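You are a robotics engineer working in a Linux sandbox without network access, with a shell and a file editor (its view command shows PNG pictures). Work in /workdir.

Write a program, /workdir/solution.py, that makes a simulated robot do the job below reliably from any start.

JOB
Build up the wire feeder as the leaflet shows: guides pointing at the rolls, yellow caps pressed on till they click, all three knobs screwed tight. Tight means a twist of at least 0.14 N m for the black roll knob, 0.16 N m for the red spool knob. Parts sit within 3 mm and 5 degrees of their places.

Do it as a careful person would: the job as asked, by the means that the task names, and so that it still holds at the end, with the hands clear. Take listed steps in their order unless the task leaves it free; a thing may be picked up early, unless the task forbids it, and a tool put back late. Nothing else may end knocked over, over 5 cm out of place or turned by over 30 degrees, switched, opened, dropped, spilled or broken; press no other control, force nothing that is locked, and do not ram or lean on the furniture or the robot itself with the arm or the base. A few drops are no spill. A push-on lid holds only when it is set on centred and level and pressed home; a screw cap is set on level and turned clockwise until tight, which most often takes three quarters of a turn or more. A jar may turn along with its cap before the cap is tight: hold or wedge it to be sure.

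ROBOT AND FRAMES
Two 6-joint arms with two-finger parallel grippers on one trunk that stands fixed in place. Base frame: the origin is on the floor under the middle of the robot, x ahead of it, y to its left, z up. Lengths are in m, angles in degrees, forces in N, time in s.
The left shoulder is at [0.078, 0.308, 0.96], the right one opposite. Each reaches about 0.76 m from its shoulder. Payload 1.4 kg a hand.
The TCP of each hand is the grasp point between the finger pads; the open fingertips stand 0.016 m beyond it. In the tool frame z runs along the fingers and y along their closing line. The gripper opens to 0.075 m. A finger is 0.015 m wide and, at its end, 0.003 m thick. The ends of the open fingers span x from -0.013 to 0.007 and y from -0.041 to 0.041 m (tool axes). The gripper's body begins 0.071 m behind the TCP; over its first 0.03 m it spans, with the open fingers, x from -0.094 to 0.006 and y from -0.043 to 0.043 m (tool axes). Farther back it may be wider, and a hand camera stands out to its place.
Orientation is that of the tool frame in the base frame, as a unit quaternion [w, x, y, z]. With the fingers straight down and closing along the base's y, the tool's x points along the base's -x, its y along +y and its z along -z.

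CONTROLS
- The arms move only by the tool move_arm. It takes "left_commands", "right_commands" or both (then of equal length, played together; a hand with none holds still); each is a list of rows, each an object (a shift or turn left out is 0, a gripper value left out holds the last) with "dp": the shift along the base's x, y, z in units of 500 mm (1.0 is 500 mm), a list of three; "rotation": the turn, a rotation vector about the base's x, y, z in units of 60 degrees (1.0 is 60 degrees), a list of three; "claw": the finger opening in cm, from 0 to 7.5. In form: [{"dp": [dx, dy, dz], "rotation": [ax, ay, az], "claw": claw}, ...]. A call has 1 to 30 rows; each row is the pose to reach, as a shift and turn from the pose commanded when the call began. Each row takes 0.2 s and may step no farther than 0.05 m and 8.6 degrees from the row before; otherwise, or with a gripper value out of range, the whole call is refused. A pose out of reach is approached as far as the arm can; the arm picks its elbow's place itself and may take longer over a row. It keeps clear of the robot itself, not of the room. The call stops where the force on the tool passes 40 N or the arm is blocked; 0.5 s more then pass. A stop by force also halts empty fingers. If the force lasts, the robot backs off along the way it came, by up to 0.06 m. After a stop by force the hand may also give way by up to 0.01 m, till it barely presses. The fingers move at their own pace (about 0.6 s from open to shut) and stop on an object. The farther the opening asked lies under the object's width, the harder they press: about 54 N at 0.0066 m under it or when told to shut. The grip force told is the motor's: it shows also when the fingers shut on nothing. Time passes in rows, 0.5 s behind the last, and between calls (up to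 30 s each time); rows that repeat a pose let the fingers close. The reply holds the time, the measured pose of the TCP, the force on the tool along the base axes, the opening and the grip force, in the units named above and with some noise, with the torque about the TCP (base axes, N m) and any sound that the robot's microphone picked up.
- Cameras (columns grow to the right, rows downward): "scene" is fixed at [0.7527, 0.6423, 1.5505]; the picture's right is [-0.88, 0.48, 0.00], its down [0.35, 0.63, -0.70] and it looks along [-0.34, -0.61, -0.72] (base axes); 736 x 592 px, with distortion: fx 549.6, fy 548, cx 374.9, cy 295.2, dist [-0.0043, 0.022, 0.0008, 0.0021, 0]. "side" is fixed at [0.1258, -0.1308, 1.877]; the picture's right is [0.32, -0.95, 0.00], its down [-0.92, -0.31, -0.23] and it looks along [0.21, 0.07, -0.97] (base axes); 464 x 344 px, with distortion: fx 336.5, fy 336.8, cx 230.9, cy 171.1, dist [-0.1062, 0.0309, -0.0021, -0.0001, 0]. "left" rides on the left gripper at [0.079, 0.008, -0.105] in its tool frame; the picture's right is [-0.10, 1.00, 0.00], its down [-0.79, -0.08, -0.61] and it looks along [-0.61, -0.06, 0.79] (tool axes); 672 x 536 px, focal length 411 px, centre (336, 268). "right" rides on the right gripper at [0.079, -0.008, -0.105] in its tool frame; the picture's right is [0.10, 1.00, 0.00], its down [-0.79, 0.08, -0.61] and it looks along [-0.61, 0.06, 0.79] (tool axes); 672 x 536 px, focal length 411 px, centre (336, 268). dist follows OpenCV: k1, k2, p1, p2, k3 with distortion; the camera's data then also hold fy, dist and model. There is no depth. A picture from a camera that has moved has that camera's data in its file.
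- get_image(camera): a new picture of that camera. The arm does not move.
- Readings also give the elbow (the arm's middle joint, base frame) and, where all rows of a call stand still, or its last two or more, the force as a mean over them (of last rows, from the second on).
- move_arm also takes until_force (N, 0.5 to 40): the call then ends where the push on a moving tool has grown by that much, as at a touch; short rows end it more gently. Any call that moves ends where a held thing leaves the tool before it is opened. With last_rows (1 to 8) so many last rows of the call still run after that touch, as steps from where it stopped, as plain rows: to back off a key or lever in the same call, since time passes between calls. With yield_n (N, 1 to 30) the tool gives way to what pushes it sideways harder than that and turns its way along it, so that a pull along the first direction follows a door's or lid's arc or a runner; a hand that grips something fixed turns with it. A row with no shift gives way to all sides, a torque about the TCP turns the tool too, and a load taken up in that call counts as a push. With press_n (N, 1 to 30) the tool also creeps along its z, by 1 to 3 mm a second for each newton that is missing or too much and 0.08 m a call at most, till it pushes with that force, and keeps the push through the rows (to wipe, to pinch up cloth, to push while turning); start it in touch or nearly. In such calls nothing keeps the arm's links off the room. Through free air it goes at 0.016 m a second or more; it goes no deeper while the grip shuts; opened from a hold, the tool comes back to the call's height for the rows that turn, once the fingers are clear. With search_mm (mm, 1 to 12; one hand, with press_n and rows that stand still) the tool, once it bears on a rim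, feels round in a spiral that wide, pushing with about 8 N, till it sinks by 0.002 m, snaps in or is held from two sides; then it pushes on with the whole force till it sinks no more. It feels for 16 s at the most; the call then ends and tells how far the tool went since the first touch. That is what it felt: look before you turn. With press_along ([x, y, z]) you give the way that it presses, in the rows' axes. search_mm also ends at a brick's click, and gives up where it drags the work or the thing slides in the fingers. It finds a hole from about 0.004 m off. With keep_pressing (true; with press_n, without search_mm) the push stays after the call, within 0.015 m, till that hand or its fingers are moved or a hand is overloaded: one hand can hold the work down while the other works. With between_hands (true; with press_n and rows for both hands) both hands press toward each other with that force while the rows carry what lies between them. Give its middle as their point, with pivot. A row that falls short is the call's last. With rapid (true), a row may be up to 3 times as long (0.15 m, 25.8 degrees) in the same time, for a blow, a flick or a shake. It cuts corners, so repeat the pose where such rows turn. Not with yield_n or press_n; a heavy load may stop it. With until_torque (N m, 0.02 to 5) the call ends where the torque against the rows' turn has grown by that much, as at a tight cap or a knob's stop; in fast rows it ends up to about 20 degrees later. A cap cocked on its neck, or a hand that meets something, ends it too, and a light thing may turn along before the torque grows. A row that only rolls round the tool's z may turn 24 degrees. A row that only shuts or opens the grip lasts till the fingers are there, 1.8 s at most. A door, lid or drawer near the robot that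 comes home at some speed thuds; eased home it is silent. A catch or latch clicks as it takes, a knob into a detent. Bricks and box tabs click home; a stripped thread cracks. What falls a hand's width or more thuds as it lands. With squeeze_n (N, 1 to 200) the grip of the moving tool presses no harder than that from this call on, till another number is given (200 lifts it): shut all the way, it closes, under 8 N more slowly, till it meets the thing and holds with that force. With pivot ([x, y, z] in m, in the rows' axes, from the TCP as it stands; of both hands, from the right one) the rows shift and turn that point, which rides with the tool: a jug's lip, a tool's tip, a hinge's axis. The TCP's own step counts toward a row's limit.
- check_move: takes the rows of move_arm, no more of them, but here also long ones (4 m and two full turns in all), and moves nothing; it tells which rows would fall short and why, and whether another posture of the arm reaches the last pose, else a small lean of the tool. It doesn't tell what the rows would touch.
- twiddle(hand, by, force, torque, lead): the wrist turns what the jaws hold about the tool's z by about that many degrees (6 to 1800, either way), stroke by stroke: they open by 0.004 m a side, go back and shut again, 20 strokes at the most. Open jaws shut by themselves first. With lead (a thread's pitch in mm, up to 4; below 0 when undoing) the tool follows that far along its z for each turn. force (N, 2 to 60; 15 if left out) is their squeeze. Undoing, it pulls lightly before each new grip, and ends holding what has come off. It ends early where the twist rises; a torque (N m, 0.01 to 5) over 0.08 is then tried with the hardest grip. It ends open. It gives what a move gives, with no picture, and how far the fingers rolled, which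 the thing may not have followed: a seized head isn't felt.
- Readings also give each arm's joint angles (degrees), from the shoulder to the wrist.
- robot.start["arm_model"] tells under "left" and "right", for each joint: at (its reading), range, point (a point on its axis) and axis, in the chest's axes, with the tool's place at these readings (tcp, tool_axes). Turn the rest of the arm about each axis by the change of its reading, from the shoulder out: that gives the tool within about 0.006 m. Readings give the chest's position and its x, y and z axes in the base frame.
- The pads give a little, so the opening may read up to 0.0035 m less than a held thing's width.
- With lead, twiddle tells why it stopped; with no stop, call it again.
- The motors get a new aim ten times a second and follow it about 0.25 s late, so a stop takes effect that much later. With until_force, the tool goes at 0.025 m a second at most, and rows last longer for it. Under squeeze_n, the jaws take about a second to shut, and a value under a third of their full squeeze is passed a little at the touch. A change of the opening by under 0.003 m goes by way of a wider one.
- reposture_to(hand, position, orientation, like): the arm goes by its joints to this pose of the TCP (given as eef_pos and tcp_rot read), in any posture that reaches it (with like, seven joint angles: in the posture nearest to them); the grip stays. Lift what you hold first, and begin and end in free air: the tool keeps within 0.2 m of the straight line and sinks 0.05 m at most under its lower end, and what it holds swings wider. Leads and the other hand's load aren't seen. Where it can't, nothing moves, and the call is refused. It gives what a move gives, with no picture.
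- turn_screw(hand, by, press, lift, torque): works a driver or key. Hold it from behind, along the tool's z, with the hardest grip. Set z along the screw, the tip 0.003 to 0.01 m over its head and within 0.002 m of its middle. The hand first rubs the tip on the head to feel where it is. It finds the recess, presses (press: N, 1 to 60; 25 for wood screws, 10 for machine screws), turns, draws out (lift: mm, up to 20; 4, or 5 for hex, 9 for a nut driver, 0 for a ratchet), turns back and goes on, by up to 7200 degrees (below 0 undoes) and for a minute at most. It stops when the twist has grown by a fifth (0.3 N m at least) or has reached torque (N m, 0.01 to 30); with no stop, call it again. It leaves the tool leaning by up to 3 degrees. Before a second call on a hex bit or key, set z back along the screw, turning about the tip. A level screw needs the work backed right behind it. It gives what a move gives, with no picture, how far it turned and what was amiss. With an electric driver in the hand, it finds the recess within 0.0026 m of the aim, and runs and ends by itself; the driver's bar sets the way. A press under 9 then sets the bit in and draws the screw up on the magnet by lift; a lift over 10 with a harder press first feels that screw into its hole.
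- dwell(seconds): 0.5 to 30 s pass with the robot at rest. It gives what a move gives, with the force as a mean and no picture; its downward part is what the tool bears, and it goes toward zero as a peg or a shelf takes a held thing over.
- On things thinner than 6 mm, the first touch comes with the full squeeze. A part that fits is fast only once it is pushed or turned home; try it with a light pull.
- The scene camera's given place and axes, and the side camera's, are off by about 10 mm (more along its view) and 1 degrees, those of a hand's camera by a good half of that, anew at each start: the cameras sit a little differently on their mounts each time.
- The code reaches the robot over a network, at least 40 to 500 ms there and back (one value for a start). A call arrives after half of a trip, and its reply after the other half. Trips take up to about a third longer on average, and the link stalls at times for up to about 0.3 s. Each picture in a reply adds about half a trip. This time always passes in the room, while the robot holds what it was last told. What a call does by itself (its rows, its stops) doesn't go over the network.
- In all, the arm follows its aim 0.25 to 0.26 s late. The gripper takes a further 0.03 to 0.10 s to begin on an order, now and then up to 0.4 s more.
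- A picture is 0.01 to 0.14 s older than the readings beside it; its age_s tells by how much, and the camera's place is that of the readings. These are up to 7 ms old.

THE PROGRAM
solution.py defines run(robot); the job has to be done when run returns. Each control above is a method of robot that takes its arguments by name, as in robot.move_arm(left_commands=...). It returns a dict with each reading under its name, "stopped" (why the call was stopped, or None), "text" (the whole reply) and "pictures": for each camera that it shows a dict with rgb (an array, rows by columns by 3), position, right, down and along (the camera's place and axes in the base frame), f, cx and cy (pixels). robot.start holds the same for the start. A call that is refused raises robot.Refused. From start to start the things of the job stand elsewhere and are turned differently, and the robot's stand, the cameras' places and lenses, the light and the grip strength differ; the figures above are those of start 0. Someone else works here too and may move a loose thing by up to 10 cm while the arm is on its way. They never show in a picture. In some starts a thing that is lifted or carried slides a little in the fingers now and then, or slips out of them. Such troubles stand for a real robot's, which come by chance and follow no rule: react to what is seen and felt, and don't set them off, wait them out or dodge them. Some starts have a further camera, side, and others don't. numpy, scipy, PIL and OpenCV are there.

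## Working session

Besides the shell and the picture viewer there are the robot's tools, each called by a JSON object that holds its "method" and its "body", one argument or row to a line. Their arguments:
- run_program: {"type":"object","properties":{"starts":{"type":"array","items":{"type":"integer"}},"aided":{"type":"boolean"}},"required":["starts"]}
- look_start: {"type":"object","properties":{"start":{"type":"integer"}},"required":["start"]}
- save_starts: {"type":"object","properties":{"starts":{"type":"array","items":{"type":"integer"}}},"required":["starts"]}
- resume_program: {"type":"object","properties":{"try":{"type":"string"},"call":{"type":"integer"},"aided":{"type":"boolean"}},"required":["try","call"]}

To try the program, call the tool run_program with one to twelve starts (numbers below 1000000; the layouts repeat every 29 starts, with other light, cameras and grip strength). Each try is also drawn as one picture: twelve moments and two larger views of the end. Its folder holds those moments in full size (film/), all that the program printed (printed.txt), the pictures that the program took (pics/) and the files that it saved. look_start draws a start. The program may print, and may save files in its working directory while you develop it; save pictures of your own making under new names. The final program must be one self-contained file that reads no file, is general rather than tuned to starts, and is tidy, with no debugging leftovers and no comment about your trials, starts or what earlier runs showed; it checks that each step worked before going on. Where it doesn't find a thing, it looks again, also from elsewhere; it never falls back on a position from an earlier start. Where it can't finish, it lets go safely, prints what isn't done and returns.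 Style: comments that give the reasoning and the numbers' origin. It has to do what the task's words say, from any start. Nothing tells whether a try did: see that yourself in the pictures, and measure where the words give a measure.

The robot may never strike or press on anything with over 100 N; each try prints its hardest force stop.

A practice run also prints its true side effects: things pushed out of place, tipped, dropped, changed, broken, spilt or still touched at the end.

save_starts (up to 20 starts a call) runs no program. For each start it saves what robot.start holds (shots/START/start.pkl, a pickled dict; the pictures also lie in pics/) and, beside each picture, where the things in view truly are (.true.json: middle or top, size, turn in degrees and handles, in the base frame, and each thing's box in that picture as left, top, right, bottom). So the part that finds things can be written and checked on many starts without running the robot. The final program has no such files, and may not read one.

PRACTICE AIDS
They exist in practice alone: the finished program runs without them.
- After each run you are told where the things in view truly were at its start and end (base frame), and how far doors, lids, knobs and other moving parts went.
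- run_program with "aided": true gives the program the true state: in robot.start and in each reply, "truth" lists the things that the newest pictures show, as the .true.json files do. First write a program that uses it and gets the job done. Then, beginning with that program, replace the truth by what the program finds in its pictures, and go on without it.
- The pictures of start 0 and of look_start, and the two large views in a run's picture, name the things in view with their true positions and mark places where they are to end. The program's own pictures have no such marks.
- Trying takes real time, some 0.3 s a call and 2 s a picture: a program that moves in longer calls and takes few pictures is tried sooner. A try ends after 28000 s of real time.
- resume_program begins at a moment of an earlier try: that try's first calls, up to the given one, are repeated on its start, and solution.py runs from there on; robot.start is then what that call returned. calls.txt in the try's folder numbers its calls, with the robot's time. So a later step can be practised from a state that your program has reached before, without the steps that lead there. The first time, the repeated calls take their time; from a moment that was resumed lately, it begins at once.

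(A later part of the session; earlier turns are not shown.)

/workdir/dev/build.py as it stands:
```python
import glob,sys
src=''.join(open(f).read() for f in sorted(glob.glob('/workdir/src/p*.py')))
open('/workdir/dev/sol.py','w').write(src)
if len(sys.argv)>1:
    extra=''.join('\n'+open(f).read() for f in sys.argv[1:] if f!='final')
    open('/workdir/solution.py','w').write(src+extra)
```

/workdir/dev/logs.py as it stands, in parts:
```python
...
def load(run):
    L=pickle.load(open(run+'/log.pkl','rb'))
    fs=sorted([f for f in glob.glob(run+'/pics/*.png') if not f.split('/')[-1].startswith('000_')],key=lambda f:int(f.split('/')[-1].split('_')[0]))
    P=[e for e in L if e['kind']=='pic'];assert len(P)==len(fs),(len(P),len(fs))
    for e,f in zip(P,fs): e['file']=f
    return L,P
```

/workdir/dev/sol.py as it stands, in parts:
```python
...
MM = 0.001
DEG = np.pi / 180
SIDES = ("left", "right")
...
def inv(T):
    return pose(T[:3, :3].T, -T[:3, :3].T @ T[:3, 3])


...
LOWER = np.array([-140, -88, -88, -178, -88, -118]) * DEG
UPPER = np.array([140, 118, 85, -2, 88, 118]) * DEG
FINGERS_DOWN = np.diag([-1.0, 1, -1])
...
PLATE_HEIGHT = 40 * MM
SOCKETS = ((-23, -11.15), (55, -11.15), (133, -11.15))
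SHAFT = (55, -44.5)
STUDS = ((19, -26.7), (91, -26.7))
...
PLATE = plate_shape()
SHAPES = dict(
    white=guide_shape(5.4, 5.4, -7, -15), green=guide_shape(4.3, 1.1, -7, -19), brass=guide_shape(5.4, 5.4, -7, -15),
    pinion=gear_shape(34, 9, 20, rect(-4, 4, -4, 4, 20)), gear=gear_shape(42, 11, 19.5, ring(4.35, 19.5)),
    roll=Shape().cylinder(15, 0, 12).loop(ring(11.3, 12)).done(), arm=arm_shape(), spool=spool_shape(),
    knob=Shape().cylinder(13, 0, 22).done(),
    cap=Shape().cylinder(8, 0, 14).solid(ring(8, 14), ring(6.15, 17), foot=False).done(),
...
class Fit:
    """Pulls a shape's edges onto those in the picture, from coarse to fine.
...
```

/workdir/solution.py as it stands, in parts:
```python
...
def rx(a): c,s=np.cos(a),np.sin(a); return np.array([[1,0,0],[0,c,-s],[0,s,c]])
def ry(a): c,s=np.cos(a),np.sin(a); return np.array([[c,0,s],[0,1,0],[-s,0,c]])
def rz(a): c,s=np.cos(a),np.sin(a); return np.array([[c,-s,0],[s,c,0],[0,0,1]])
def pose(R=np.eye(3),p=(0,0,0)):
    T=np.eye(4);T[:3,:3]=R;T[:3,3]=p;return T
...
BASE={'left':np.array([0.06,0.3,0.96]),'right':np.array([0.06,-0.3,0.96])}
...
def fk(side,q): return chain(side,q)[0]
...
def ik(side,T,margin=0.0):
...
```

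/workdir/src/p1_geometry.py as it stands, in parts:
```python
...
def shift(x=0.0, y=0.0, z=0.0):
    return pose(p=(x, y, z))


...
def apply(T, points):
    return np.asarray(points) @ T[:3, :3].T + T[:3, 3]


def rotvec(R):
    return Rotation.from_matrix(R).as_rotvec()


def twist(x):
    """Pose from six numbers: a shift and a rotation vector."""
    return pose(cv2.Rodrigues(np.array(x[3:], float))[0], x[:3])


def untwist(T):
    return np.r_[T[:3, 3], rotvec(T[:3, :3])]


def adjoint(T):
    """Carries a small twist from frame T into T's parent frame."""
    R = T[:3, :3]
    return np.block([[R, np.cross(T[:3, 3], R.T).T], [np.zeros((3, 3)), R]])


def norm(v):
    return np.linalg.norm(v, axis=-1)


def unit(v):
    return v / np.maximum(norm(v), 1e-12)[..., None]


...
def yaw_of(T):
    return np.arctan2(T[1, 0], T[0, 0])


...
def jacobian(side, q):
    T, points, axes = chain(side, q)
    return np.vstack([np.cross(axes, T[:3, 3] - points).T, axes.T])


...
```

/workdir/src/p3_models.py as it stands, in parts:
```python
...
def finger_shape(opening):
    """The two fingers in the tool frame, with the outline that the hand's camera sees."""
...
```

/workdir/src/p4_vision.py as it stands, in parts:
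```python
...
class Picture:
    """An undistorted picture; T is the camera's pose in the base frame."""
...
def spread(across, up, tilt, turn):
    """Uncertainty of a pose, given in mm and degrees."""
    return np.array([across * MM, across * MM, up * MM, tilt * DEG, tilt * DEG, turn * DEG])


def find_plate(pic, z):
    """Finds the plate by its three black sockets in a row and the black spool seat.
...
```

```bash
cd /workdir/src; cat > p5_arm.py <<'E'


# ------------------------------------------------------------------ calibration

class Calibration:
    """The plate's pose and each arm's errors, fitted to all views of the plate.

    The readings come from the motors. Each true joint angle differs by a fixed
    offset and by backlash, which trails the way the motor is pulling.
    """

    # Per arm: six offsets, six backlashes, and a small misfit of the tool frame.
    EXPECTED = np.r_[np.zeros(6), -0.15 * DEG, np.full(5, -0.08 * DEG), np.zeros(6)]
    SPREAD = np.r_[np.array([1, 1, 1, 3, 3, 3]) * DEG, np.full(6, 0.08 * DEG), spread(0.4, 1.2, 0.15, 0.15)]
    UNMODELLED = spread(0.3, 0.3, 0.08, 0.08)

    def __init__(self):
        self.x = np.r_[np.zeros(4), self.EXPECTED, self.EXPECTED]
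        self.of = {"left": slice(4, 22), "right": slice(22, 40)}
        self.views = []

    @property
    def plate(self):
        return pose(rz(self.x[3]), self.x[:3])

    def joint_error(self, side, pull):
        x = self.x[self.of[side]]
        return x[:6] + x[6:12] * pull

    def misfit(self, side):
        return twist(self.x[self.of[side]][12:])

    def tool(self, side, q, pull=0):
        return fk(side, q + self.joint_error(side, pull)) @ self.misfit(side)

    def add(self, side, q, pull, plate_in_tool, information):
        A = adjoint(plate_in_tool)
        covariance = A @ np.linalg.inv(information + np.eye(6)) @ A.T + np.diag(self.UNMODELLED ** 2)
        self.views.append((side, q, pull, plate_in_tool, np.linalg.inv(covariance)))
        prior = np.diag(1 / np.r_[np.ones(4), self.SPREAD, self.SPREAD] ** 2)
        for sweep in range(4):
            H, g = prior.copy(), prior @ (np.r_[self.x[:4], self.EXPECTED, self.EXPECTED] - self.x)
            for side, q, pull, seen, weight in self.views:
                T = self.tool(side, q, pull)
                miss = untwist(inv(T) @ self.plate @ inv(seen))
                by_joint = adjoint(pose(T[:3, :3].T)) @ jacobian(side, q + self.joint_error(side, pull))
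                J = np.zeros((6, len(self.x)))
                J[:, :4] = -adjoint(seen)[:, [0, 1, 2, 5]]
                J[:, self.of[side]] = np.c_[by_joint, by_joint * pull, np.eye(6)]
                if sweep > 1:       # views that disagree with the rest count less
                    weight = weight / (1 + miss @ weight @ miss / 30)
                H += J.T @ weight @ J
                g += J.T @ weight @ miss
            self.x += np.linalg.solve(H, g)


# -------------------------------------------------------------------------- arm

OPEN = 75 * MM


class Arm:
    """One arm, steered joint by joint so that friction can be allowed for.

    q is what the motors read and command what they were last told. A joint moves
    only once its command leads it by `lag`, which is learnt as the arm goes.
    """

    def __init__(self, robot, side, calibration):
        self.robot, self.side, self.calibration = robot, side, calibration
        self.lag = np.outer([-1, 1], [0.4, 1.6, 0.9, 0.8, 0.8, 0.9]) * DEG
        self.read(robot.start)
        self.command, self.claw = self.q, self.opening
        # The camera's place in the readings, as the task gives it but to more digits.
        y = 1 if side == "left" else -1
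        axes = np.array([(-0.0974 * y, 0.9952, 0), (-0.7871, -0.077 * y, -0.612), (-0.609, -0.0596 * y, 0.7909)]).T
        self.nominal_mount = pose(Rotation.from_matrix(axes).as_matrix(),
                                  (0.0792, 0.0077 * y, -0.1037 if side == "left" else -0.1054))
        self.mount = self.nominal_mount
        self.correction = np.eye(4)

    def read(self, reply):
        w, x, y, z = reply[self.side + "_tcp_rot"]
        T = pose(Rotation.from_quat([x, y, z, w]).as_matrix(), reply[self.side + "_eef_pos"])
        q = np.delete(reply[self.side + "_joint angles"], 2) - (0, 0, 90, 90, 90, 0)
        q = q * DEG * ((-1, 1, 1, 1, 1, 1) if self.side == "left" else (1, 1, 1, 1, -1, -1))
        # The angles are rounded to 0.1 degree, the position to 0.1 mm: use both.
        model, weight = fk(self.side, q), 1 / np.r_[[1e-4] * 3, [1.5e-3] * 3, [5e-4] * 6]
        miss = np.r_[T[:3, 3] - model[:3, 3], rotvec(T[:3, :3] @ model[:3, :3].T), np.zeros(6)]
        rows = np.vstack([jacobian(self.side, q), np.eye(6)]) * weight[:, None]
        self.q = q + np.linalg.lstsq(rows, miss * weight, rcond=None)[0]
        self.opening, self.reply = reply[self.side + "_gripper_width"], reply

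    @property
    def pull(self):
        return np.tanh((self.command - self.q) / (0.3 * DEG))

    @property
    def tool(self):
        """Where the tool truly is."""
        return self.correction @ self.calibration.tool(self.side, self.q, self.pull)

    def solve(self, T, slack=2 * MM, margin=0.0):
        """The readings at which the tool truly is at T; None if out of reach."""
        q = ik(self.side, inv(self.correction) @ T @ inv(self.calibration.misfit(self.side)), slack)
        if q is None:
            return None
        q = q - self.calibration.joint_error(self.side, 0)
        return q if (q > LOWER + margin).all() and (q < UPPER - margin).all() else None

    def send(self, commands, claw=None, **options):
        """Plays joint commands as rows, split where a step would be too long."""
        self.claw = self.claw if claw is None else float(np.clip(claw, 0, OPEN))
        steps, todo = [self.command], list(commands)
        while todo:
            step = untwist(inv(fk(self.side, steps[-1])) @ fk(self.side, todo[0]))
            if norm(step[:3]) > 0.049 or norm(step[3:]) > 8.4 * DEG:
                todo.insert(0, (steps[-1] + todo[0]) / 2)
            else:
                steps.append(todo.pop(0))
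        for first in range(1, len(steps), 30):
            start, batch = fk(self.side, self.command), steps[first:first + 30]
            rows = [dict(dp=((T[:3, 3] - start[:3, 3]) / 0.5).tolist(), claw=self.claw * 100,
                         rotation=(rotvec(T[:3, :3] @ start[:3, :3].T) / (60 * DEG)).tolist())
                    for T in (fk(self.side, q) for q in batch)]
            self.read(self.robot.move_arm(**{self.side + "_commands": rows}, **options))
            self.command = batch[-1]
            if self.reply["stopped"]:
                return False
        return True

    def reset_command(self, q):
        """Sets the command outright; rows only ever shift it."""
        T = fk(self.side, q)
        x, y, z, w = Rotation.from_matrix(T[:3, :3]).as_quat()
        self.read(self.robot.reposture_to(hand=self.side, position=T[:3, 3].tolist(), orientation=[w, x, y, z]))
        self.command = q

    def follow(self, path, claw=None, rest=0, **options):
        """Moves the joints along a path, each command leading by the joint's friction."""
        lead, last, commands, run = self.command - self.q, self.q, [], np.zeros(6)
        for q in path:
            step = q - last
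            lead = np.where(step > 0.03 * DEG, self.lag[1], np.where(step < -0.03 * DEG, self.lag[0], lead))
            if not commands:
                commands.append(last + lead)
            commands.append(q + lead)
            run, last = np.where(run * step > 0, run + step, step), q
        done = self.send(commands + commands[-1:] * rest, claw, **options)
        self.run = run
        return done

    def learn(self):
        lead = self.command - self.q
        for k, sign in enumerate((-1, 1)):
            moved = sign * self.run > 0.7 * DEG
            self.lag[k] += 0.6 * moved * (lead - self.lag[k])

    def line(self, T, step):
        """Joint path along the straight line from here to T."""
        start = self.tool
        way = untwist(inv(start) @ T)
        n = int(max(norm(way[:3]), 0.25 * norm(way[3:])) / step) + 1
        path = [self.solve(start @ twist(way * k / n)) for k in range(1, n + 1)]
        return [q for q in path if q is not None]

    def go(self, T, step=0.02, claw=None, rest=0):
        self.follow(self.line(T, step), claw, rest)
        self.learn()

    def swing(self, q, claw=None, rest=0):
        n = int(np.abs(q - self.q).max() / (6 * DEG)) + 1
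        self.follow([self.q + (q - self.q) * k / n for k in range(1, n + 1)], claw, rest)
        self.learn()

    def grip(self, claw, **options):
        self.send([self.command], claw, **options)

    def look(self):
        """A picture from this hand's camera, with the camera's true pose."""
        pic = Picture(self.robot.get_image(camera=self.side)["pictures"][self.side])
        q = ik(self.side, pic.T @ inv(self.nominal_mount))
        self.q = self.q if q is None else q     # the joints creep on after a move
        pic.T = self.tool @ self.mount
        pic.in_front = [(finger_shape(self.opening), inv(self.mount))]
        return pic

    def find_fingers(self, pic):
        """How the camera sits on the hand, from the outline of the open fingers."""
        fingers, pic.in_front = finger_shape(self.opening), []
        guesses = [inv(self.mount)] + [shift(x * MM, y * MM, z * MM) @ inv(self.nominal_mount)
                                       for x, y, z in itertools.product((-5, 0, 5), (-5, 5), (-8, 8))]
        fits = [Fit(pic, fingers, guess, spread(6, 6, 0.15, 0.15), (10, 6, 4, 2)) for guess in guesses]
        best = max(fits, key=lambda fit: fit.score)
        return Fit(pic, fingers, best.view, spread(4, 4, 0.5, 0.5), (2, 1.5, 1, 0.7))

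    def sight_plate(self, pic, blockers=()):
        """Adds a view of the plate to the calibration; False if it is not seen."""
        guess = inv(pic.T) @ self.calibration.plate
        fit = Fit(pic, PLATE, guess, spread(5, 5, 1, 1), (6, 3, 1.5, 0.8), blockers)
        if fit.score < 0.7:
            fit = find_plate(pic, self.calibration.plate[2, 3])
        if fit is None or fit.score < 0.6:
            return False
        fit = Fit(pic, PLATE, fit.view, spread(5, 5, 2, 2), (2, 1.2, 0.8, 0.7), blockers)
        self.calibration.add(self.side, self.q, self.pull, self.mount @ fit.view, fit.information)
        return fit

    def calibrate(self):
        """Looks at the plate from postures that differ as much as the arm allows."""
        target = apply(self.calibration.plate, (0.02, 0, 0))
        bearing = np.arctan2(*(target - BASE[self.side])[1::-1])
        postures = []
        for turn, pitch, lean, distance in itertools.product((-70, -35, 0, 35, 70), (-25, -5, 15), (-20, 0, 20), (0.26, 0.34)):
            R = rz(bearing + turn * DEG) @ ry(-pitch * DEG) @ rx(lean * DEG) @ FINGERS_DOWN
            # The fingers fill the lower half of the picture, so aim with the upper one.
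            T = pose(R, target - R @ apply(self.mount, distance * unit(np.array([0, -0.2, 1]))))
            q = self.solve(T, 10 * MM, 10 * DEG)
            if q is not None and T[2, 3] > target[2] + 0.11 and apply(inv(self.calibration.plate), T[:3, 3])[1] < 0:
                postures.append(q)
        chosen = [self.q]
        for _ in range(min(6, len(postures))):
            chosen.append(max(postures, key=lambda q: norm((np.array(chosen) - q) * (1, 1, 1, 1, 1, 0.6)).min()))
        seen = 0
        for q in sorted(chosen[1:], key=lambda q: q[5]):
            self.swing(q, rest=2)
            seen += bool(self.sight_plate(self.look()))
        return seen
E
cat > ../dev/harness.py <<'E'

import pickle as _pickle, time as _time, traceback as _tb
LOG=[]
np.set_printoptions(precision=2,suppress=True,linewidth=220)
def note(tag,**kw): LOG.append(dict(kind='note',tag=tag,**kw))
class Logged:
    def __init__(s,r):
        s._r=r;s.start=r.start;s.Refused=r.Refused;s.n=0;s.truth=r.start.get('truth');s._log('start',{},r.start)
    def _log(s,name,kw,o):
        d={k:v for k,v in o.items() if k!='pictures'};d['pictures']={c:{k:v for k,v in p.items() if k!='rgb'} for c,p in (o.get('pictures') or {}).items()}
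        if not d['pictures']: d.pop('truth',None)
        LOG.append(dict(kind=name,kw=kw,o=d,n=s.n))
    def __getattr__(s,name):
        def f(**kw):
            s.n+=1
            try: o=getattr(s._r,name)(**kw)
            except s.Refused as e: LOG.append(dict(kind=name,kw=kw,refused=str(e),n=s.n));raise
            s._log(name,kw,o);s.truth=o.get('truth');return o
        return f
_send=Arm.send
def _s(self,commands,claw=None,**o):
    r=_send(self,commands,claw,**o);note('sent',side=self.side,q=self.q,cmd=self.command,tool=self.tool,lag=self.lag.copy());return r
Arm.send=_s
_look=Arm.look
def _l(self,*a,**k):
    p=_look(self,*a,**k);note('look',side=self.side,q=self.q,cmd=self.command,T=p.T,mount=self.mount,opening=self.opening,plate=self.calibration.plate);return p
Arm.look=_l
_run=run
def run(robot):
    t=_time.time();r=Logged(robot)
    try:_run(r)
    except Exception:print(_tb.format_exc()[-1500:])
    finally:
        _pickle.dump(LOG,open('log.pkl','wb'));print('calls',r.n,'real',round(_time.time()-t),'cpu',round(_time.process_time()))
E
cat > ../dev/e_common.py <<'E'
NAMES={'white inlet guide':'white','green middle guide':'green','brass outlet guide':'brass','brass pinion':'pinion','grey drive gear':'gear','steel feed roll':'roll','red pressure arm':'arm','blue wire spool':'spool','black roll knob':'knob','yellow pivot cap':'cap','red spool knob':'nut'}
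PERIOD=dict(white=360,brass=360,green=180,pinion=180,gear=360/42,roll=1,arm=360,spool=120,knob=1,cap=1,nut=45)
GR=dict(white=(14,16,32),green=(14,16,32),brass=(14,16,32),pinion=(18,10,20),gear=(22,10,19.5),roll=(30,2.5,12),arm=(58,10,24),knob=(26,6,22),cap=(16,3,15),nut=(36,6,20))
U=np.array([1e3]*3+[1/DEG]*3)
def park(arm):
    y=1 if arm.side=='left' else -1
    arm.swing(np.array([25*y,-15,10,-5,0,0])*DEG,claw=OPEN)
def setup(robot,sides):
    cal=Calibration();arms={s:Arm(robot,s,cal) for s in SIDES}
    pics={c:Picture(p) for c,p in robot.start['pictures'].items()}
    c,f=max(((c,find_plate(p,0.78)) for c,p in pics.items()),key=lambda x:x[1].score if x[1] else 0);T=pics[c].T@f.view
    cal.x[:4]=*T[:3,3],yaw_of(T)
    for s,a in arms.items():
        f=a.find_fingers(pics[s]);a.mount=inv(f.view);print(s,'fingers',round(f.score,2));a.reset_command(a.q);park(a)
    for s in sides: print('seen',arms[s].calibrate());park(arms[s])
    print(cal.x[:4]*U[:4]);print(cal.x[4:].reshape(6,6)/DEG)
    return cal,arms
def locate(pic,kind,T0,wide=True):
    sh=SHAPES[kind];best=[]
    for y in np.arange(0,PERIOD[kind],3 if kind in('gear','pinion') else 15):
        best.append(Fit(pic,sh,inv(pic.T)@T0@pose(rz(y*DEG)),spread(5,1,.3,10),(6,3,1.5,.8)))
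    f=max(best,key=lambda f:f.score)
    return Fit(pic,sh,f.view,spread(3,1,.3,5),(1.5,.8))
def grasp_pose(kind,heading,pitch):
    w,floor,top=GR[kind];R=rz(heading)@ry(-pitch)@FINGERS_DOWN
    z=floor+16.4*np.cos(pitch)+6.4*abs(np.sin(pitch));mid=(floor+top)/2
    return pose(R,np.array([0,0,mid*MM])-R[:,2]*(z-mid)*MM/np.cos(pitch))
def settle(arm,T,tol=1.2*MM,n=4,tag=''):
    for k in range(n):
        e=untwist(inv(T)@arm.tool)
        print('  ',tag,e*U)
        if norm(e[:3])<tol or k==n-1:break
        arm.follow([arm.solve(T)],rest=2)
def truth_of(robot,kind,near):
    ts=[t for t in robot.truth if NAMES.get(t['name'])==kind]
    return min(ts,key=lambda t:norm(np.array(t['centre'])-near)) if ts else None
def plan(arm,kind,P,goal):
    best=None
    hs={'white':[0,180],'green':[0,180],'brass':[0,180],'arm':[90,270]}.get(kind,range(0,360,15))
    ys={'white':[0],'brass':[0],'green':[0,180],'arm':[0],'pinion':[0,90,180,270]}.get(kind,range(0,360,15))
    if kind in('white','green','brass'): hs=[0,90,180,270];GR[kind]=(14,20.5,32)
    for pitch in range(0,46,5):
        for h in hs:
            G=grasp_pose(kind,h*DEG,pitch*DEG);q=arm.solve(shift(z=.04)@P@G,8*MM,5*DEG)
            if q is None:continue
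            for y in ys:
                E=goal@pose(rz(y*DEG));q2=arm.solve(shift(z=.04)@E@G,8*MM,5*DEG)
                if q2 is None:continue
                c=pitch/20+q[5]**2*.3+q2[5]**2*.5
                if best is None or c<best[0]:best=c,G,E,pitch,q,q2
    if best:print(' plan pitch',best[3],best[4]/DEG,best[5]/DEG)
    return best and best[1:3]
def above(arm,T,z=0.9):
    for k in range(0,30):
        d=unit((T[:3,3]-BASE[arm.side])*[1,1,0]);q=arm.solve(shift(*(-d*k*.005+[0,0,max(0,z-T[2,3])]))@T,6*MM)
        if q is not None:return q
def pick(robot,arm,kind,xy,goal):
    cal=arm.calibration;z=cal.plate[2,3]-PLATE_HEIGHT;P=shift(*xy,z);b=np.arctan2(*(P[:3,3]-BASE[arm.side])[1::-1])
    for pitch in range(0,50,5):
        T=P@grasp_pose(kind,b,pitch*DEG)@shift(.02,0,-.06)
        if arm.solve(T,8*MM) is not None:break
    arm.swing(above(arm,arm.tool));arm.swing(above(arm,T),claw=OPEN);arm.go(T,rest=2);pic=arm.look();f=locate(pic,kind,P);P=pic.T@f.view
    print(kind,'seen',round(f.score,2),P[:3,3]*1e3,round(yaw_of(P)/DEG),xy);P=pose(rz(yaw_of(P)),P[:3,3]);note('seen',part=kind,P=P)
    r=plan(arm,kind,P,goal)
    if not r:print('no plan');return
    G,E=r
    arm.swing(above(arm,P@G,.83),claw=min(OPEN,(GR[kind][0]+16)*MM));arm.go(shift(z=.02)@P@G,rest=2);settle(arm,shift(z=.02)@P@G,n=2,tag='hover')
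    pic=arm.look();f=Fit(pic,SHAPES[kind],inv(pic.T)@P,spread(2,1,.2,2));P2=pic.T@f.view;print('  again',round(f.score,2),untwist(inv(P)@P2)*U);P=pose(rz(yaw_of(P2)),P2[:3,3]);note('seen',part=kind,P=P)
    arm.go(P@G,step=.005,rest=2);settle(arm,P@G,tag='grasp',n=3)
    arm.grip(0);pic=arm.look();H=inv(arm.tool)@P;H=shift(y=-H[1,3])@H
    f=Fit(pic,SHAPES[kind],inv(arm.mount)@H,spread(2,.5,.5,3));H=arm.mount@f.view;print('  shut',arm.opening,arm.reply[arm.side+'_gripper_force'],round(f.score,2),untwist(G@H)*U);note('held',part=kind,H=H)
    arm.go(shift(z=.03)@arm.tool,step=.01);arm.swing(above(arm,arm.tool))
    return H,E
def inhand(robot,arm,kind,H,placed=(),plate=True):
    pic=arm.look();f=Fit(pic,SHAPES[kind],inv(arm.mount)@H,spread(1,.5,.5,2),(2,1.2,.8));H2=arm.mount@f.view;note('held',part=kind,H=H2)
    s=f'  held {f.score:.2f} {untwist(inv(H)@H2)*U}'
    if plate:
        pic.in_front.append((SHAPES[kind],f.view));cal=arm.calibration
        g=Fit(pic,PLATE,inv(pic.T)@cal.plate,spread(1,1,.2,.2),(3,1.5,.8),[(SHAPES[k],inv(pic.T)@T) for k,T in placed])
        old=arm.tool;arm.correction=cal.plate@inv(g.view)@inv(pic.T)@arm.correction;s+=f' plate {g.score:.2f} {g.count} {untwist(inv(old)@arm.tool)*U}'
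    t=truth_of(robot,kind,arm.tool[:3,3])
    if t: s+=f" true-est {(np.array(t['centre'])-apply(arm.tool@H2,[0,0,t['size'][2]/2]))*1e3} tilt {t['tilt']}"
    print(s);return H2
E
cat > ../dev/e1.py <<'E'
def run(robot):
    truth=robot.start['truth']
    cal,arms=setup(robot,SIDES);arm=arms['right'];placed=[]
    S=STUDS[1]
    for kind,xy,z,yaw,mouth in (('brass',SOCKETS[2],0,180,7),('pinion',SHAFT,0,0,15.4),('gear',S,0,0,30),('roll',S,8,0,19.5),('knob',S,20,0,30)):
        t=min((t for t in truth if NAMES.get(t['name'])==kind),key=lambda t:t['centre'][1]);arm.correction=np.eye(4)
        goal=cal.plate@pose(rz(yaw*DEG),np.r_[xy,z]*MM)
        r=pick(robot,arm,kind,t['centre'][:2],goal)
        if not r:continue
        H,E=r;up=lambda h:shift(z=(mouth-z+h)*MM)@E@inv(H)
        def where(tag):
            D=inv(E)@arm.tool@H;print('  ',tag,np.r_[(arm.tool@H)[:3,3]-E[:3,3],rotvec(D[:3,:3])]*U,'F',arm.reply['right_wrist_force'],'lead',(arm.command-arm.q)/DEG)
        arm.swing(above(arm,up(20)));arm.go(up(15),rest=2);H=inhand(robot,arm,kind,H,placed)
        arm.go(up(4),step=.003,rest=2);H=inhand(robot,arm,kind,H,placed);settle(arm,up(3),.7*MM,tag='align');where('pre')
        q0=arm.command
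        arm.send([arm.command]*10,press_n=10,search_mm=4,press_along=[0,0,-1]);print(arm.reply['stopped'],'|',arm.reply['text'].split('chest axes')[-1][55:]);where('pressed')
        H=inhand(robot,arm,kind,H,placed);where('pressed')
        if kind=='knob':
            for k in range(2):
                o=robot.twiddle(hand='right',by=720,force=20,torque=0.2,lead=1.25);arm.read(o);print(o['stopped'],o['text'].split('chest axes')[-1][55:]);where('twiddled');arm.look();print(truth_of(robot,kind,E[:3,3]))
        arm.grip((GR[kind][0]+8)*MM);arm.send([above(arm,cal.tool('right',arm.command),.87)]);arm.reset_command(above(arm,up(50)));arm.look();print(truth_of(robot,kind,E[:3,3]),E[:3,3]*1e3);placed.append((kind,E))
E
cd ../dev; python build.py e_common.py e1.py harness.py; cat > t.py <<'E'
import sys;sys.path.insert(0,'..')
from solution import *
import pickle,time
class R: pass
for i in range(29):
    r=R();r.start=pickle.load(open(f'../shots/{i}/start.pkl','rb'));t=time.time()
    o=[]
    for s in SIDES:
        a=Arm(r,s,Calibration());p=Picture(r.start['pictures'][s]);f=a.find_fingers(p);o+=[round(f.score,2),f.count,untwist(inv(a.tool@a.mount)@p.T)*U]
    print(i,*o,round(time.time()-t,1))
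E
python t.py
```

```text
0 0.94 159 [ 0.19  0.34  0.34  0.05 -0.01 -0.09] 0.97 157 [ 0.24  0.07 -0.39  0.04  0.02 -0.05] 0.3
1 0.93 157 [-0.08  0.16  0.23 -0.12 -0.08  0.01] 0.91 158 [ 0.5   0.21 -0.29 -0.06 -0.09 -0.04] 0.3
2 0.93 158 [ 0.19  0.5  -0.07  0.03 -0.02  0.01] 0.87 159 [ 0.26 -0.04 -0.3   0.03 -0.   -0.01] 0.3
3 0.97 155 [-0.11  0.47 -0.33 -0.02  0.01 -0.02] 0.96 158 [ 0.27  0.17  0.25 -0.03 -0.03 -0.02] 0.3
4 0.96 158 [ 0.07 -0.43 -0.08  0.07  0.05 -0.02] 0.94 156 [-0.39  0.08 -0.2   0.1   0.04  0.01] 0.3
5 0.96 159 [ 0.2   0.32 -0.09  0.03 -0.03  0.11] 0.92 155 [-0.07 -1.04 -0.23  0.07 -0.06  0.07] 0.3
6 0.95 156 [-0.09 -0.4   0.26 -0.08  0.    0.05] 0.96 156 [ 0.63  0.09 -0.02 -0.07 -0.01 -0.01] 0.2
7 0.95 155 [ 0.4   0.12  0.24  0.09 -0.02 -0.12] 0.96 158 [ 0.41  0.02 -0.48  0.09 -0.02 -0.09] 0.2
8 0.94 156 [ 0.14  0.3   0.11 -0.1  -0.06  0.05] 0.93 160 [ 0.12  0.53  0.3  -0.07 -0.07  0.07] 0.2
9 0.91 158 [ 0.39 -0.36 -0.36 -0.01 -0.06  0.04] 0.95 161 [-0.35 -0.1  -0.38 -0.08 -0.08  0.07] 0.2
10 0.95 156 [ 0.17 -0.43 -0.2  -0.04 -0.06 -0.1 ] 0.93 158 [-0.42  0.04 -0.23 -0.02 -0.05 -0.12] 0.3
11 0.94 158 [-0.57 -0.28 -0.15  0.03 -0.05  0.16] 0.93 159 [-0.2   0.23 -0.03  0.08 -0.04  0.09] 0.3
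12 0.96 156 [-0.13  0.28  0.08 -0.04 -0.03 -0.16] 0.93 158 [ 0.14  0.08 -0.05 -0.01 -0.01 -0.1 ] 0.2
13 0.98 158 [ 0.21 -0.08 -0.52 -0.01  0.06 -0.01] 0.93 158 [ 0.23 -0.3  -0.45 -0.04  0.05  0.05] 0.2
14 0.88 158 [ 0.14 -0.46 -0.16 -0.02  0.   -0.06] 0.95 158 [-0.35  0.1   0.02 -0.01  0.01 -0.04] 0.2
15 0.98 160 [-0.45  0.27 -0.05  0.01  0.03 -0.06] 0.93 156 [ 0.1   0.1   0.15  0.04  0.02 -0.04] 0.2
16 0.94 158 [-0.18 -0.05  0.32 -0.03 -0.06  0.11] 0.91 157 [ 0.31  0.27  0.26  0.02 -0.08  0.03] 0.2
17 0.88 157 [ 0.    0.31 -0.21 -0.02 -0.01 -0.1 ] 0.94 158 [-0.12 -0.14  0.2  -0.03  0.01 -0.09] 0.2
18 0.96 156 [-0.06  0.15  0.19  0.05  0.01  0.01] 0.9 156 [ 0.47  0.36 -0.11  0.01  0.02  0.01] 0.2
19 0.9 157 [ 0.19  0.52 -0.   -0.07  0.08  0.08] 0.96 159 [ 0.1  -0.12 -0.17 -0.09  0.03  0.06] 0.2
20 0.92 158 [ 0.2  -0.33 -0.1  -0.09 -0.04  0.09] 0.88 158 [-0.22  0.12 -0.07 -0.07 -0.01  0.01] 0.2
21 0.96 156 [ 0.09  0.29  0.14  0.02  0.01 -0.12] 0.89 158 [ 0.23  0.34 -0.07  0.02 -0.01 -0.09] 0.2
22 0.94 155 [-0.09 -1.27 -0.03 -0.   -0.06  0.06] 0.94 156 [-0.46  0.35  1.78  0.02 -0.03  0.08] 0.2
23 0.95 159 [ 0.25  0.29 -0.13  0.06  0.01  0.07] 0.89 157 [ 0.13 -0.37 -0.19  0.01 -0.    0.05] 0.2
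24 0.96 159 [ 0.34 -0.26 -0.34  0.04 -0.02  0.03] 0.93 156 [-0.15 -0.06 -0.2   0.02  0.02  0.05] 0.2
25 0.9 156 [ 0.19 -1.08 -0.24 -0.09 -0.1  -0.01] 0.96 156 [ 0.26  0.13 -0.03 -0.04 -0.13  0.01] 0.2
26 0.97 156 [-0.15  0.49  0.11 -0.05 -0.02 -0.03] 0.94 157 [ 0.08  0.15  0.09 -0.08 -0.   -0.01] 0.2
27 0.95 158 [ 0.12 -0.51 -0.16  0.03 -0.09  0.12] 0.87 156 [-0.45  0.24 -0.13  0.06 -0.    0.1 ] 0.2
28 0.84 156 [0.39 0.14 0.13 0.   0.09 0.04] 0.91 158 [ 0.06 -0.08 -0.22 -0.08  0.09 -0.03] 0.2
```

{"method": "run_program", "body": {
  "starts": [0],
  "aided": true
}}

```text
start 0: the program ran to its end; ended at 60 s after 38 calls; force stops 0; side effects: none; picture: runs/011_start0/film.png
truly, at the start (base frame, m): white inlet guide middle [0.387, 0.125, 0.756], turned 122.0 degrees; green middle guide middle [0.524, 0.243, 0.756], turned -80.0 degrees; brass outlet guide middle [0.357, -0.275, 0.756], turned 112.0 degrees; brass pinion middle [0.393, -0.484, 0.75], turned 37.0 degrees; grey drive gear middle [0.361, 0.033, 0.75], turned -81.0 degrees; steel feed roll middle [0.366, 0.279, 0.746], turned 143.0 degrees; red pressure arm middle [0.584, 0.207, 0.752], turned -70.0 degrees; grey drive gear middle [0.367, -0.137, 0.75], turned -148.0 degrees; steel feed roll middle [0.51, -0.349, 0.746], turned 107.0 degrees; red pressure arm middle [0.623, -0.396, 0.752], turned 53.0 degrees; blue wire spool middle [0.705, 0.309, 0.762], turned -89.0 degrees; black roll knob middle [0.467, 0.391, 0.751], turned -84.0 degrees; yellow pivot cap middle [0.436, 0.313, 0.748], turned -141.0 degrees; black roll knob middle [0.519, -0.56, 0.751], turned -34.0 degrees; yellow pivot cap middle [0.401, -0.419, 0.748], turned -5.0 degrees; red spool knob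 middle [0.471, -0.446, 0.75], turned 103.0 degrees
truly, at the end (base frame, m): white inlet guide middle [0.387, 0.125, 0.756], turned 122.0 degrees; green middle guide middle [0.524, 0.243, 0.756], turned -80.0 degrees; brass outlet guide middle [0.357, -0.275, 0.756], turned 112.0 degrees; brass pinion middle [0.393, -0.484, 0.75], turned 37.0 degrees; grey drive gear middle [0.361, 0.033, 0.75], turned -81.0 degrees; steel feed roll middle [0.366, 0.279, 0.746], turned 143.0 degrees; red pressure arm middle [0.584, 0.207, 0.752], turned -70.0 degrees; grey drive gear middle [0.367, -0.137, 0.75], turned -148.0 degrees; steel feed roll middle [0.51, -0.349, 0.746], turned 107.0 degrees; red pressure arm middle [0.623, -0.396, 0.752], turned 53.0 degrees; blue wire spool middle [0.705, 0.309, 0.762], turned -89.0 degrees; black roll knob middle [0.467, 0.391, 0.751], turned -84.0 degrees; yellow pivot cap middle [0.436, 0.313, 0.748], turned -141.0 degrees; black roll knob middle [0.519, -0.56, 0.751], turned -34.0 degrees; yellow pivot cap middle [0.401, -0.419, 0.748], turned -5.0 degrees; red spool knob middle [0.471, -0.446, 0.75], turned 103.0 degrees
left fingers 0.94
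right fingers 0.97
seen 4
seen 0
[-1930.58  1962.86   906.11   -92.13]
[[-0.01  0.    0.01  0.08 -0.06 -0.  ]
 [-0.15 -0.08 -0.08 -0.08 -0.08 -0.08]
 [ 0.   -0.   -0.    0.    0.    0.  ]
 [ 0.    0.    0.    0.    0.    0.  ]
 [-0.15 -0.08 -0.08 -0.08 -0.08 -0.08]
 [ 0.    0.    0.    0.    0.    0.  ]]
brass seen 0.2 [ 357.82 -274.1   866.27] -86 [0.357, -0.275]
no plan
pinion seen 0.08 [ 394.89 -480.55  866.1 ] 91 [0.393, -0.484]
no plan
gear seen 0.13 [ 371.81 -134.77  866.45] 1 [0.367, -0.137]
no plan
roll seen 0.11 [ 513.76 -346.71  866.1 ] 9 [0.51, -0.349]
no plan
knob seen 0.1 [ 520.7  -557.21  865.83] 1 [0.519, -0.56]
no plan
calls 38 real 57 cpu 4
```

```bash
cd /workdir/dev; python - <<'E'
p='../src/p5_arm.py';s=open(p).read()
s=s.replace("J[:, :4] = -adjoint(seen)[:, [0, 1, 2, 5]]","J[:, :4] = -adjoint(seen @ pose(rz(-self.x[3])))[:, [0, 1, 2, 5]]")
open(p,'w').write(s)
E
python build.py e_common.py e1.py harness.py
```

```text
(no output)
```

{"method": "run_program", "body": {
  "starts": [0],
  "aided": true
}}

```text
start 0: the program ran to its end; ended at 430 s after 179 calls; force stops 0; side effects: none; picture: runs/012_start0/film.png
truly, at the start (base frame, m): white inlet guide middle [0.387, 0.125, 0.756], turned 122.0 degrees; green middle guide middle [0.524, 0.243, 0.756], turned -80.0 degrees; brass outlet guide middle [0.357, -0.275, 0.756], turned 112.0 degrees; brass pinion middle [0.393, -0.484, 0.75], turned 37.0 degrees; grey drive gear middle [0.361, 0.033, 0.75], turned -81.0 degrees; steel feed roll middle [0.366, 0.279, 0.746], turned 143.0 degrees; red pressure arm middle [0.584, 0.207, 0.752], turned -70.0 degrees; grey drive gear middle [0.367, -0.137, 0.75], turned -148.0 degrees; steel feed roll middle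 [0.51, -0.349, 0.746], turned 107.0 degrees; red pressure arm middle [0.623, -0.396, 0.752], turned 53.0 degrees; blue wire spool middle [0.705, 0.309, 0.762], turned -89.0 degrees; black roll knob middle [0.467, 0.391, 0.751], turned -84.0 degrees; yellow pivot cap middle [0.436, 0.313, 0.748], turned -141.0 degrees; black roll knob middle [0.519, -0.56, 0.751], turned -34.0 degrees; yellow pivot cap middle [0.401, -0.419, 0.748], turned -5.0 degrees; red spool knob middle [0.471, -0.446, 0.75], turned 103.0 degrees
truly, at the end (base frame, m): white inlet guide middle [0.387, 0.125, 0.756], turned 122.0 degrees; green middle guide middle [0.524, 0.243, 0.756], turned -80.0 degrees; brass outlet guide middle [0.486, -0.181, 0.799], turned -90.0 degrees; brass pinion middle [0.454, -0.079, 0.792], turned 79.0 degrees; grey drive gear middle [0.361, 0.033, 0.75], turned -81.0 degrees; steel feed roll middle [0.366, 0.279, 0.746], turned 143.0 degrees; red pressure arm middle [0.584, 0.207, 0.752], turned -70.0 degrees; grey drive gear middle [0.485, -0.106, 0.799], turned 96.0 degrees; steel feed roll middle [0.478, -0.146, 0.788], turned 124.0 degrees; red pressure arm middle [0.623, -0.396, 0.752], turned 53.0 degrees; blue wire spool middle [0.705, 0.309, 0.762], turned -89.0 degrees; black roll knob middle [0.467, 0.391, 0.751], turned -84.0 degrees; yellow pivot cap middle [0.436, 0.313, 0.748], turned -141.0 degrees; black roll knob middle [0.473, -0.141, 0.82], turned -99.0 degrees; yellow pivot cap middle [0.401, -0.419, 0.748], turned -5.0 degrees; red spool knob middle [0.471, -0.446, 0.75], turned 103.0 degrees
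139, 0.788], 'size': [0.03, 0.03, 0.012], 'yaw': 136.0, 'tilt': 0, 'foot_top_z': [0.782, 0.794]} [ 484.88 -143.51  783.21]
knob seen 0.83 [ 526.48 -569.26  730.66] 15 [0.519, -0.56]
 plan pitch 15 [-29.11  67.53 -49.9  -30.55  -1.24  -4.67] [ 21.02  38.63 -11.48 -39.82   1.33   5.  ]
   hover [ 4.38 -2.22  3.41 -0.12  0.86  0.51]
   hover [-7.41 -3.2  -2.31 -0.   -1.24 -0.23]
  again 0.76 [ 0.99 -1.34  1.49 -0.17  0.17  0.47]
   grasp [-0.88 -1.8   0.63 -0.16 -0.28  0.76]
   grasp [-1.28 -2.27 -1.09 -0.01  0.01 -0.12]
   grasp [-1.52 -2.09 -2.43  0.18 -0.17  0.58]
  shut 0.0249 54.0 0.73 [-1.26  1.03 -3.04  0.12  0.6   0.04]
  held 0.70 [0.01 0.26 0.02 0.11 0.17 0.13] plate 0.84 532 [-1.71  0.04 -0.91  0.06 -0.23 -0.02] true-est [-12.97   1.34   8.15] tilt 1
  held 0.71 [ 0.04 -0.05 -0.03 -0.04  0.19 -0.07] plate 0.85 554 [1.   0.26 1.14 0.1  0.12 0.06] true-est [-13.03   1.04   8.48] tilt 1
   align [-2.87  8.27 -0.46 -0.14  0.08 -0.51]
   align [-0.64  1.1  -0.97 -0.08 -0.07 -0.39]
   align [ 2.01  1.65  3.51 -0.11  0.62  0.27]
   align [ 0.68  1.32  1.67 -0.13  0.18 -0.39]
   pre [-0.92  1.03 11.21  0.14  0.11  0.41] F [3.3, 2.3, -0.7] lead [-0.18 -2.28  0.62 -0.65  0.57  0.91]
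None | 1.0]]
   pressed [ 3.78 -0.61  5.53 -1.34 -1.04  1.18] F [-2.9, 0.9, 9.1] lead [ 0.09 -1.77 -1.95  2.97  0.15 -0.07]
  held 0.66 [ 0.02  0.05 -0.03  0.33  0.06 -0.08] plate 0.83 560 [ 0.71  1.9  -0.83 -0.12  0.06 -0.12] true-est [-13.44   1.4    8.66] tilt 0
   pressed [ 1.76  1.25  6.13 -0.85 -0.95  1.39] F [-2.9, 0.9, 9.1] lead [ 0.04 -1.86 -1.78  2.82  0.15 -0.11]
the twist at the wrist rose to the torque asked for ingers rolled: 37.0
strokes: 2
stopped: the twist at the wrist rose to the torque asked for
   twiddled [  2.59   0.66   5.35   5.79  -7.22 -36.97] F [-0.9, -0.6, 0.3] lead [ 3.27 -1.58 -3.03  3.59  1.38 35.81]
{'name': 'black roll knob', 'centre': [0.473, -0.141, 0.821], 'size': [0.026, 0.026, 0.022], 'yaw': -19.0, 'tilt': 0, 'foot_top_z': [0.81, 0.832]}
None ingers rolled: 87.0
strokes: 4
   twiddled [  11.62   14.13  -15.93   25.9   -25.07 -123.21] F [-1.9, -0.6, 1.5] lead [  5.92   2.94 -21.73  16.99  -0.63 123.52]
{'name': 'black roll knob', 'centre': [0.473, -0.141, 0.82], 'size': [0.026, 0.026, 0.022], 'yaw': -105.0, 'tilt': 0, 'foot_top_z': [0.809, 0.831]}
{'name': 'black roll knob', 'centre': [0.473, -0.141, 0.82], 'size': [0.026, 0.026, 0.022], 'yaw': -99.0, 'tilt': 0, 'foot_top_z': [0.809, 0.831]} [ 484.88 -143.51  795.21]
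calls 179 real 516 cpu 6
```

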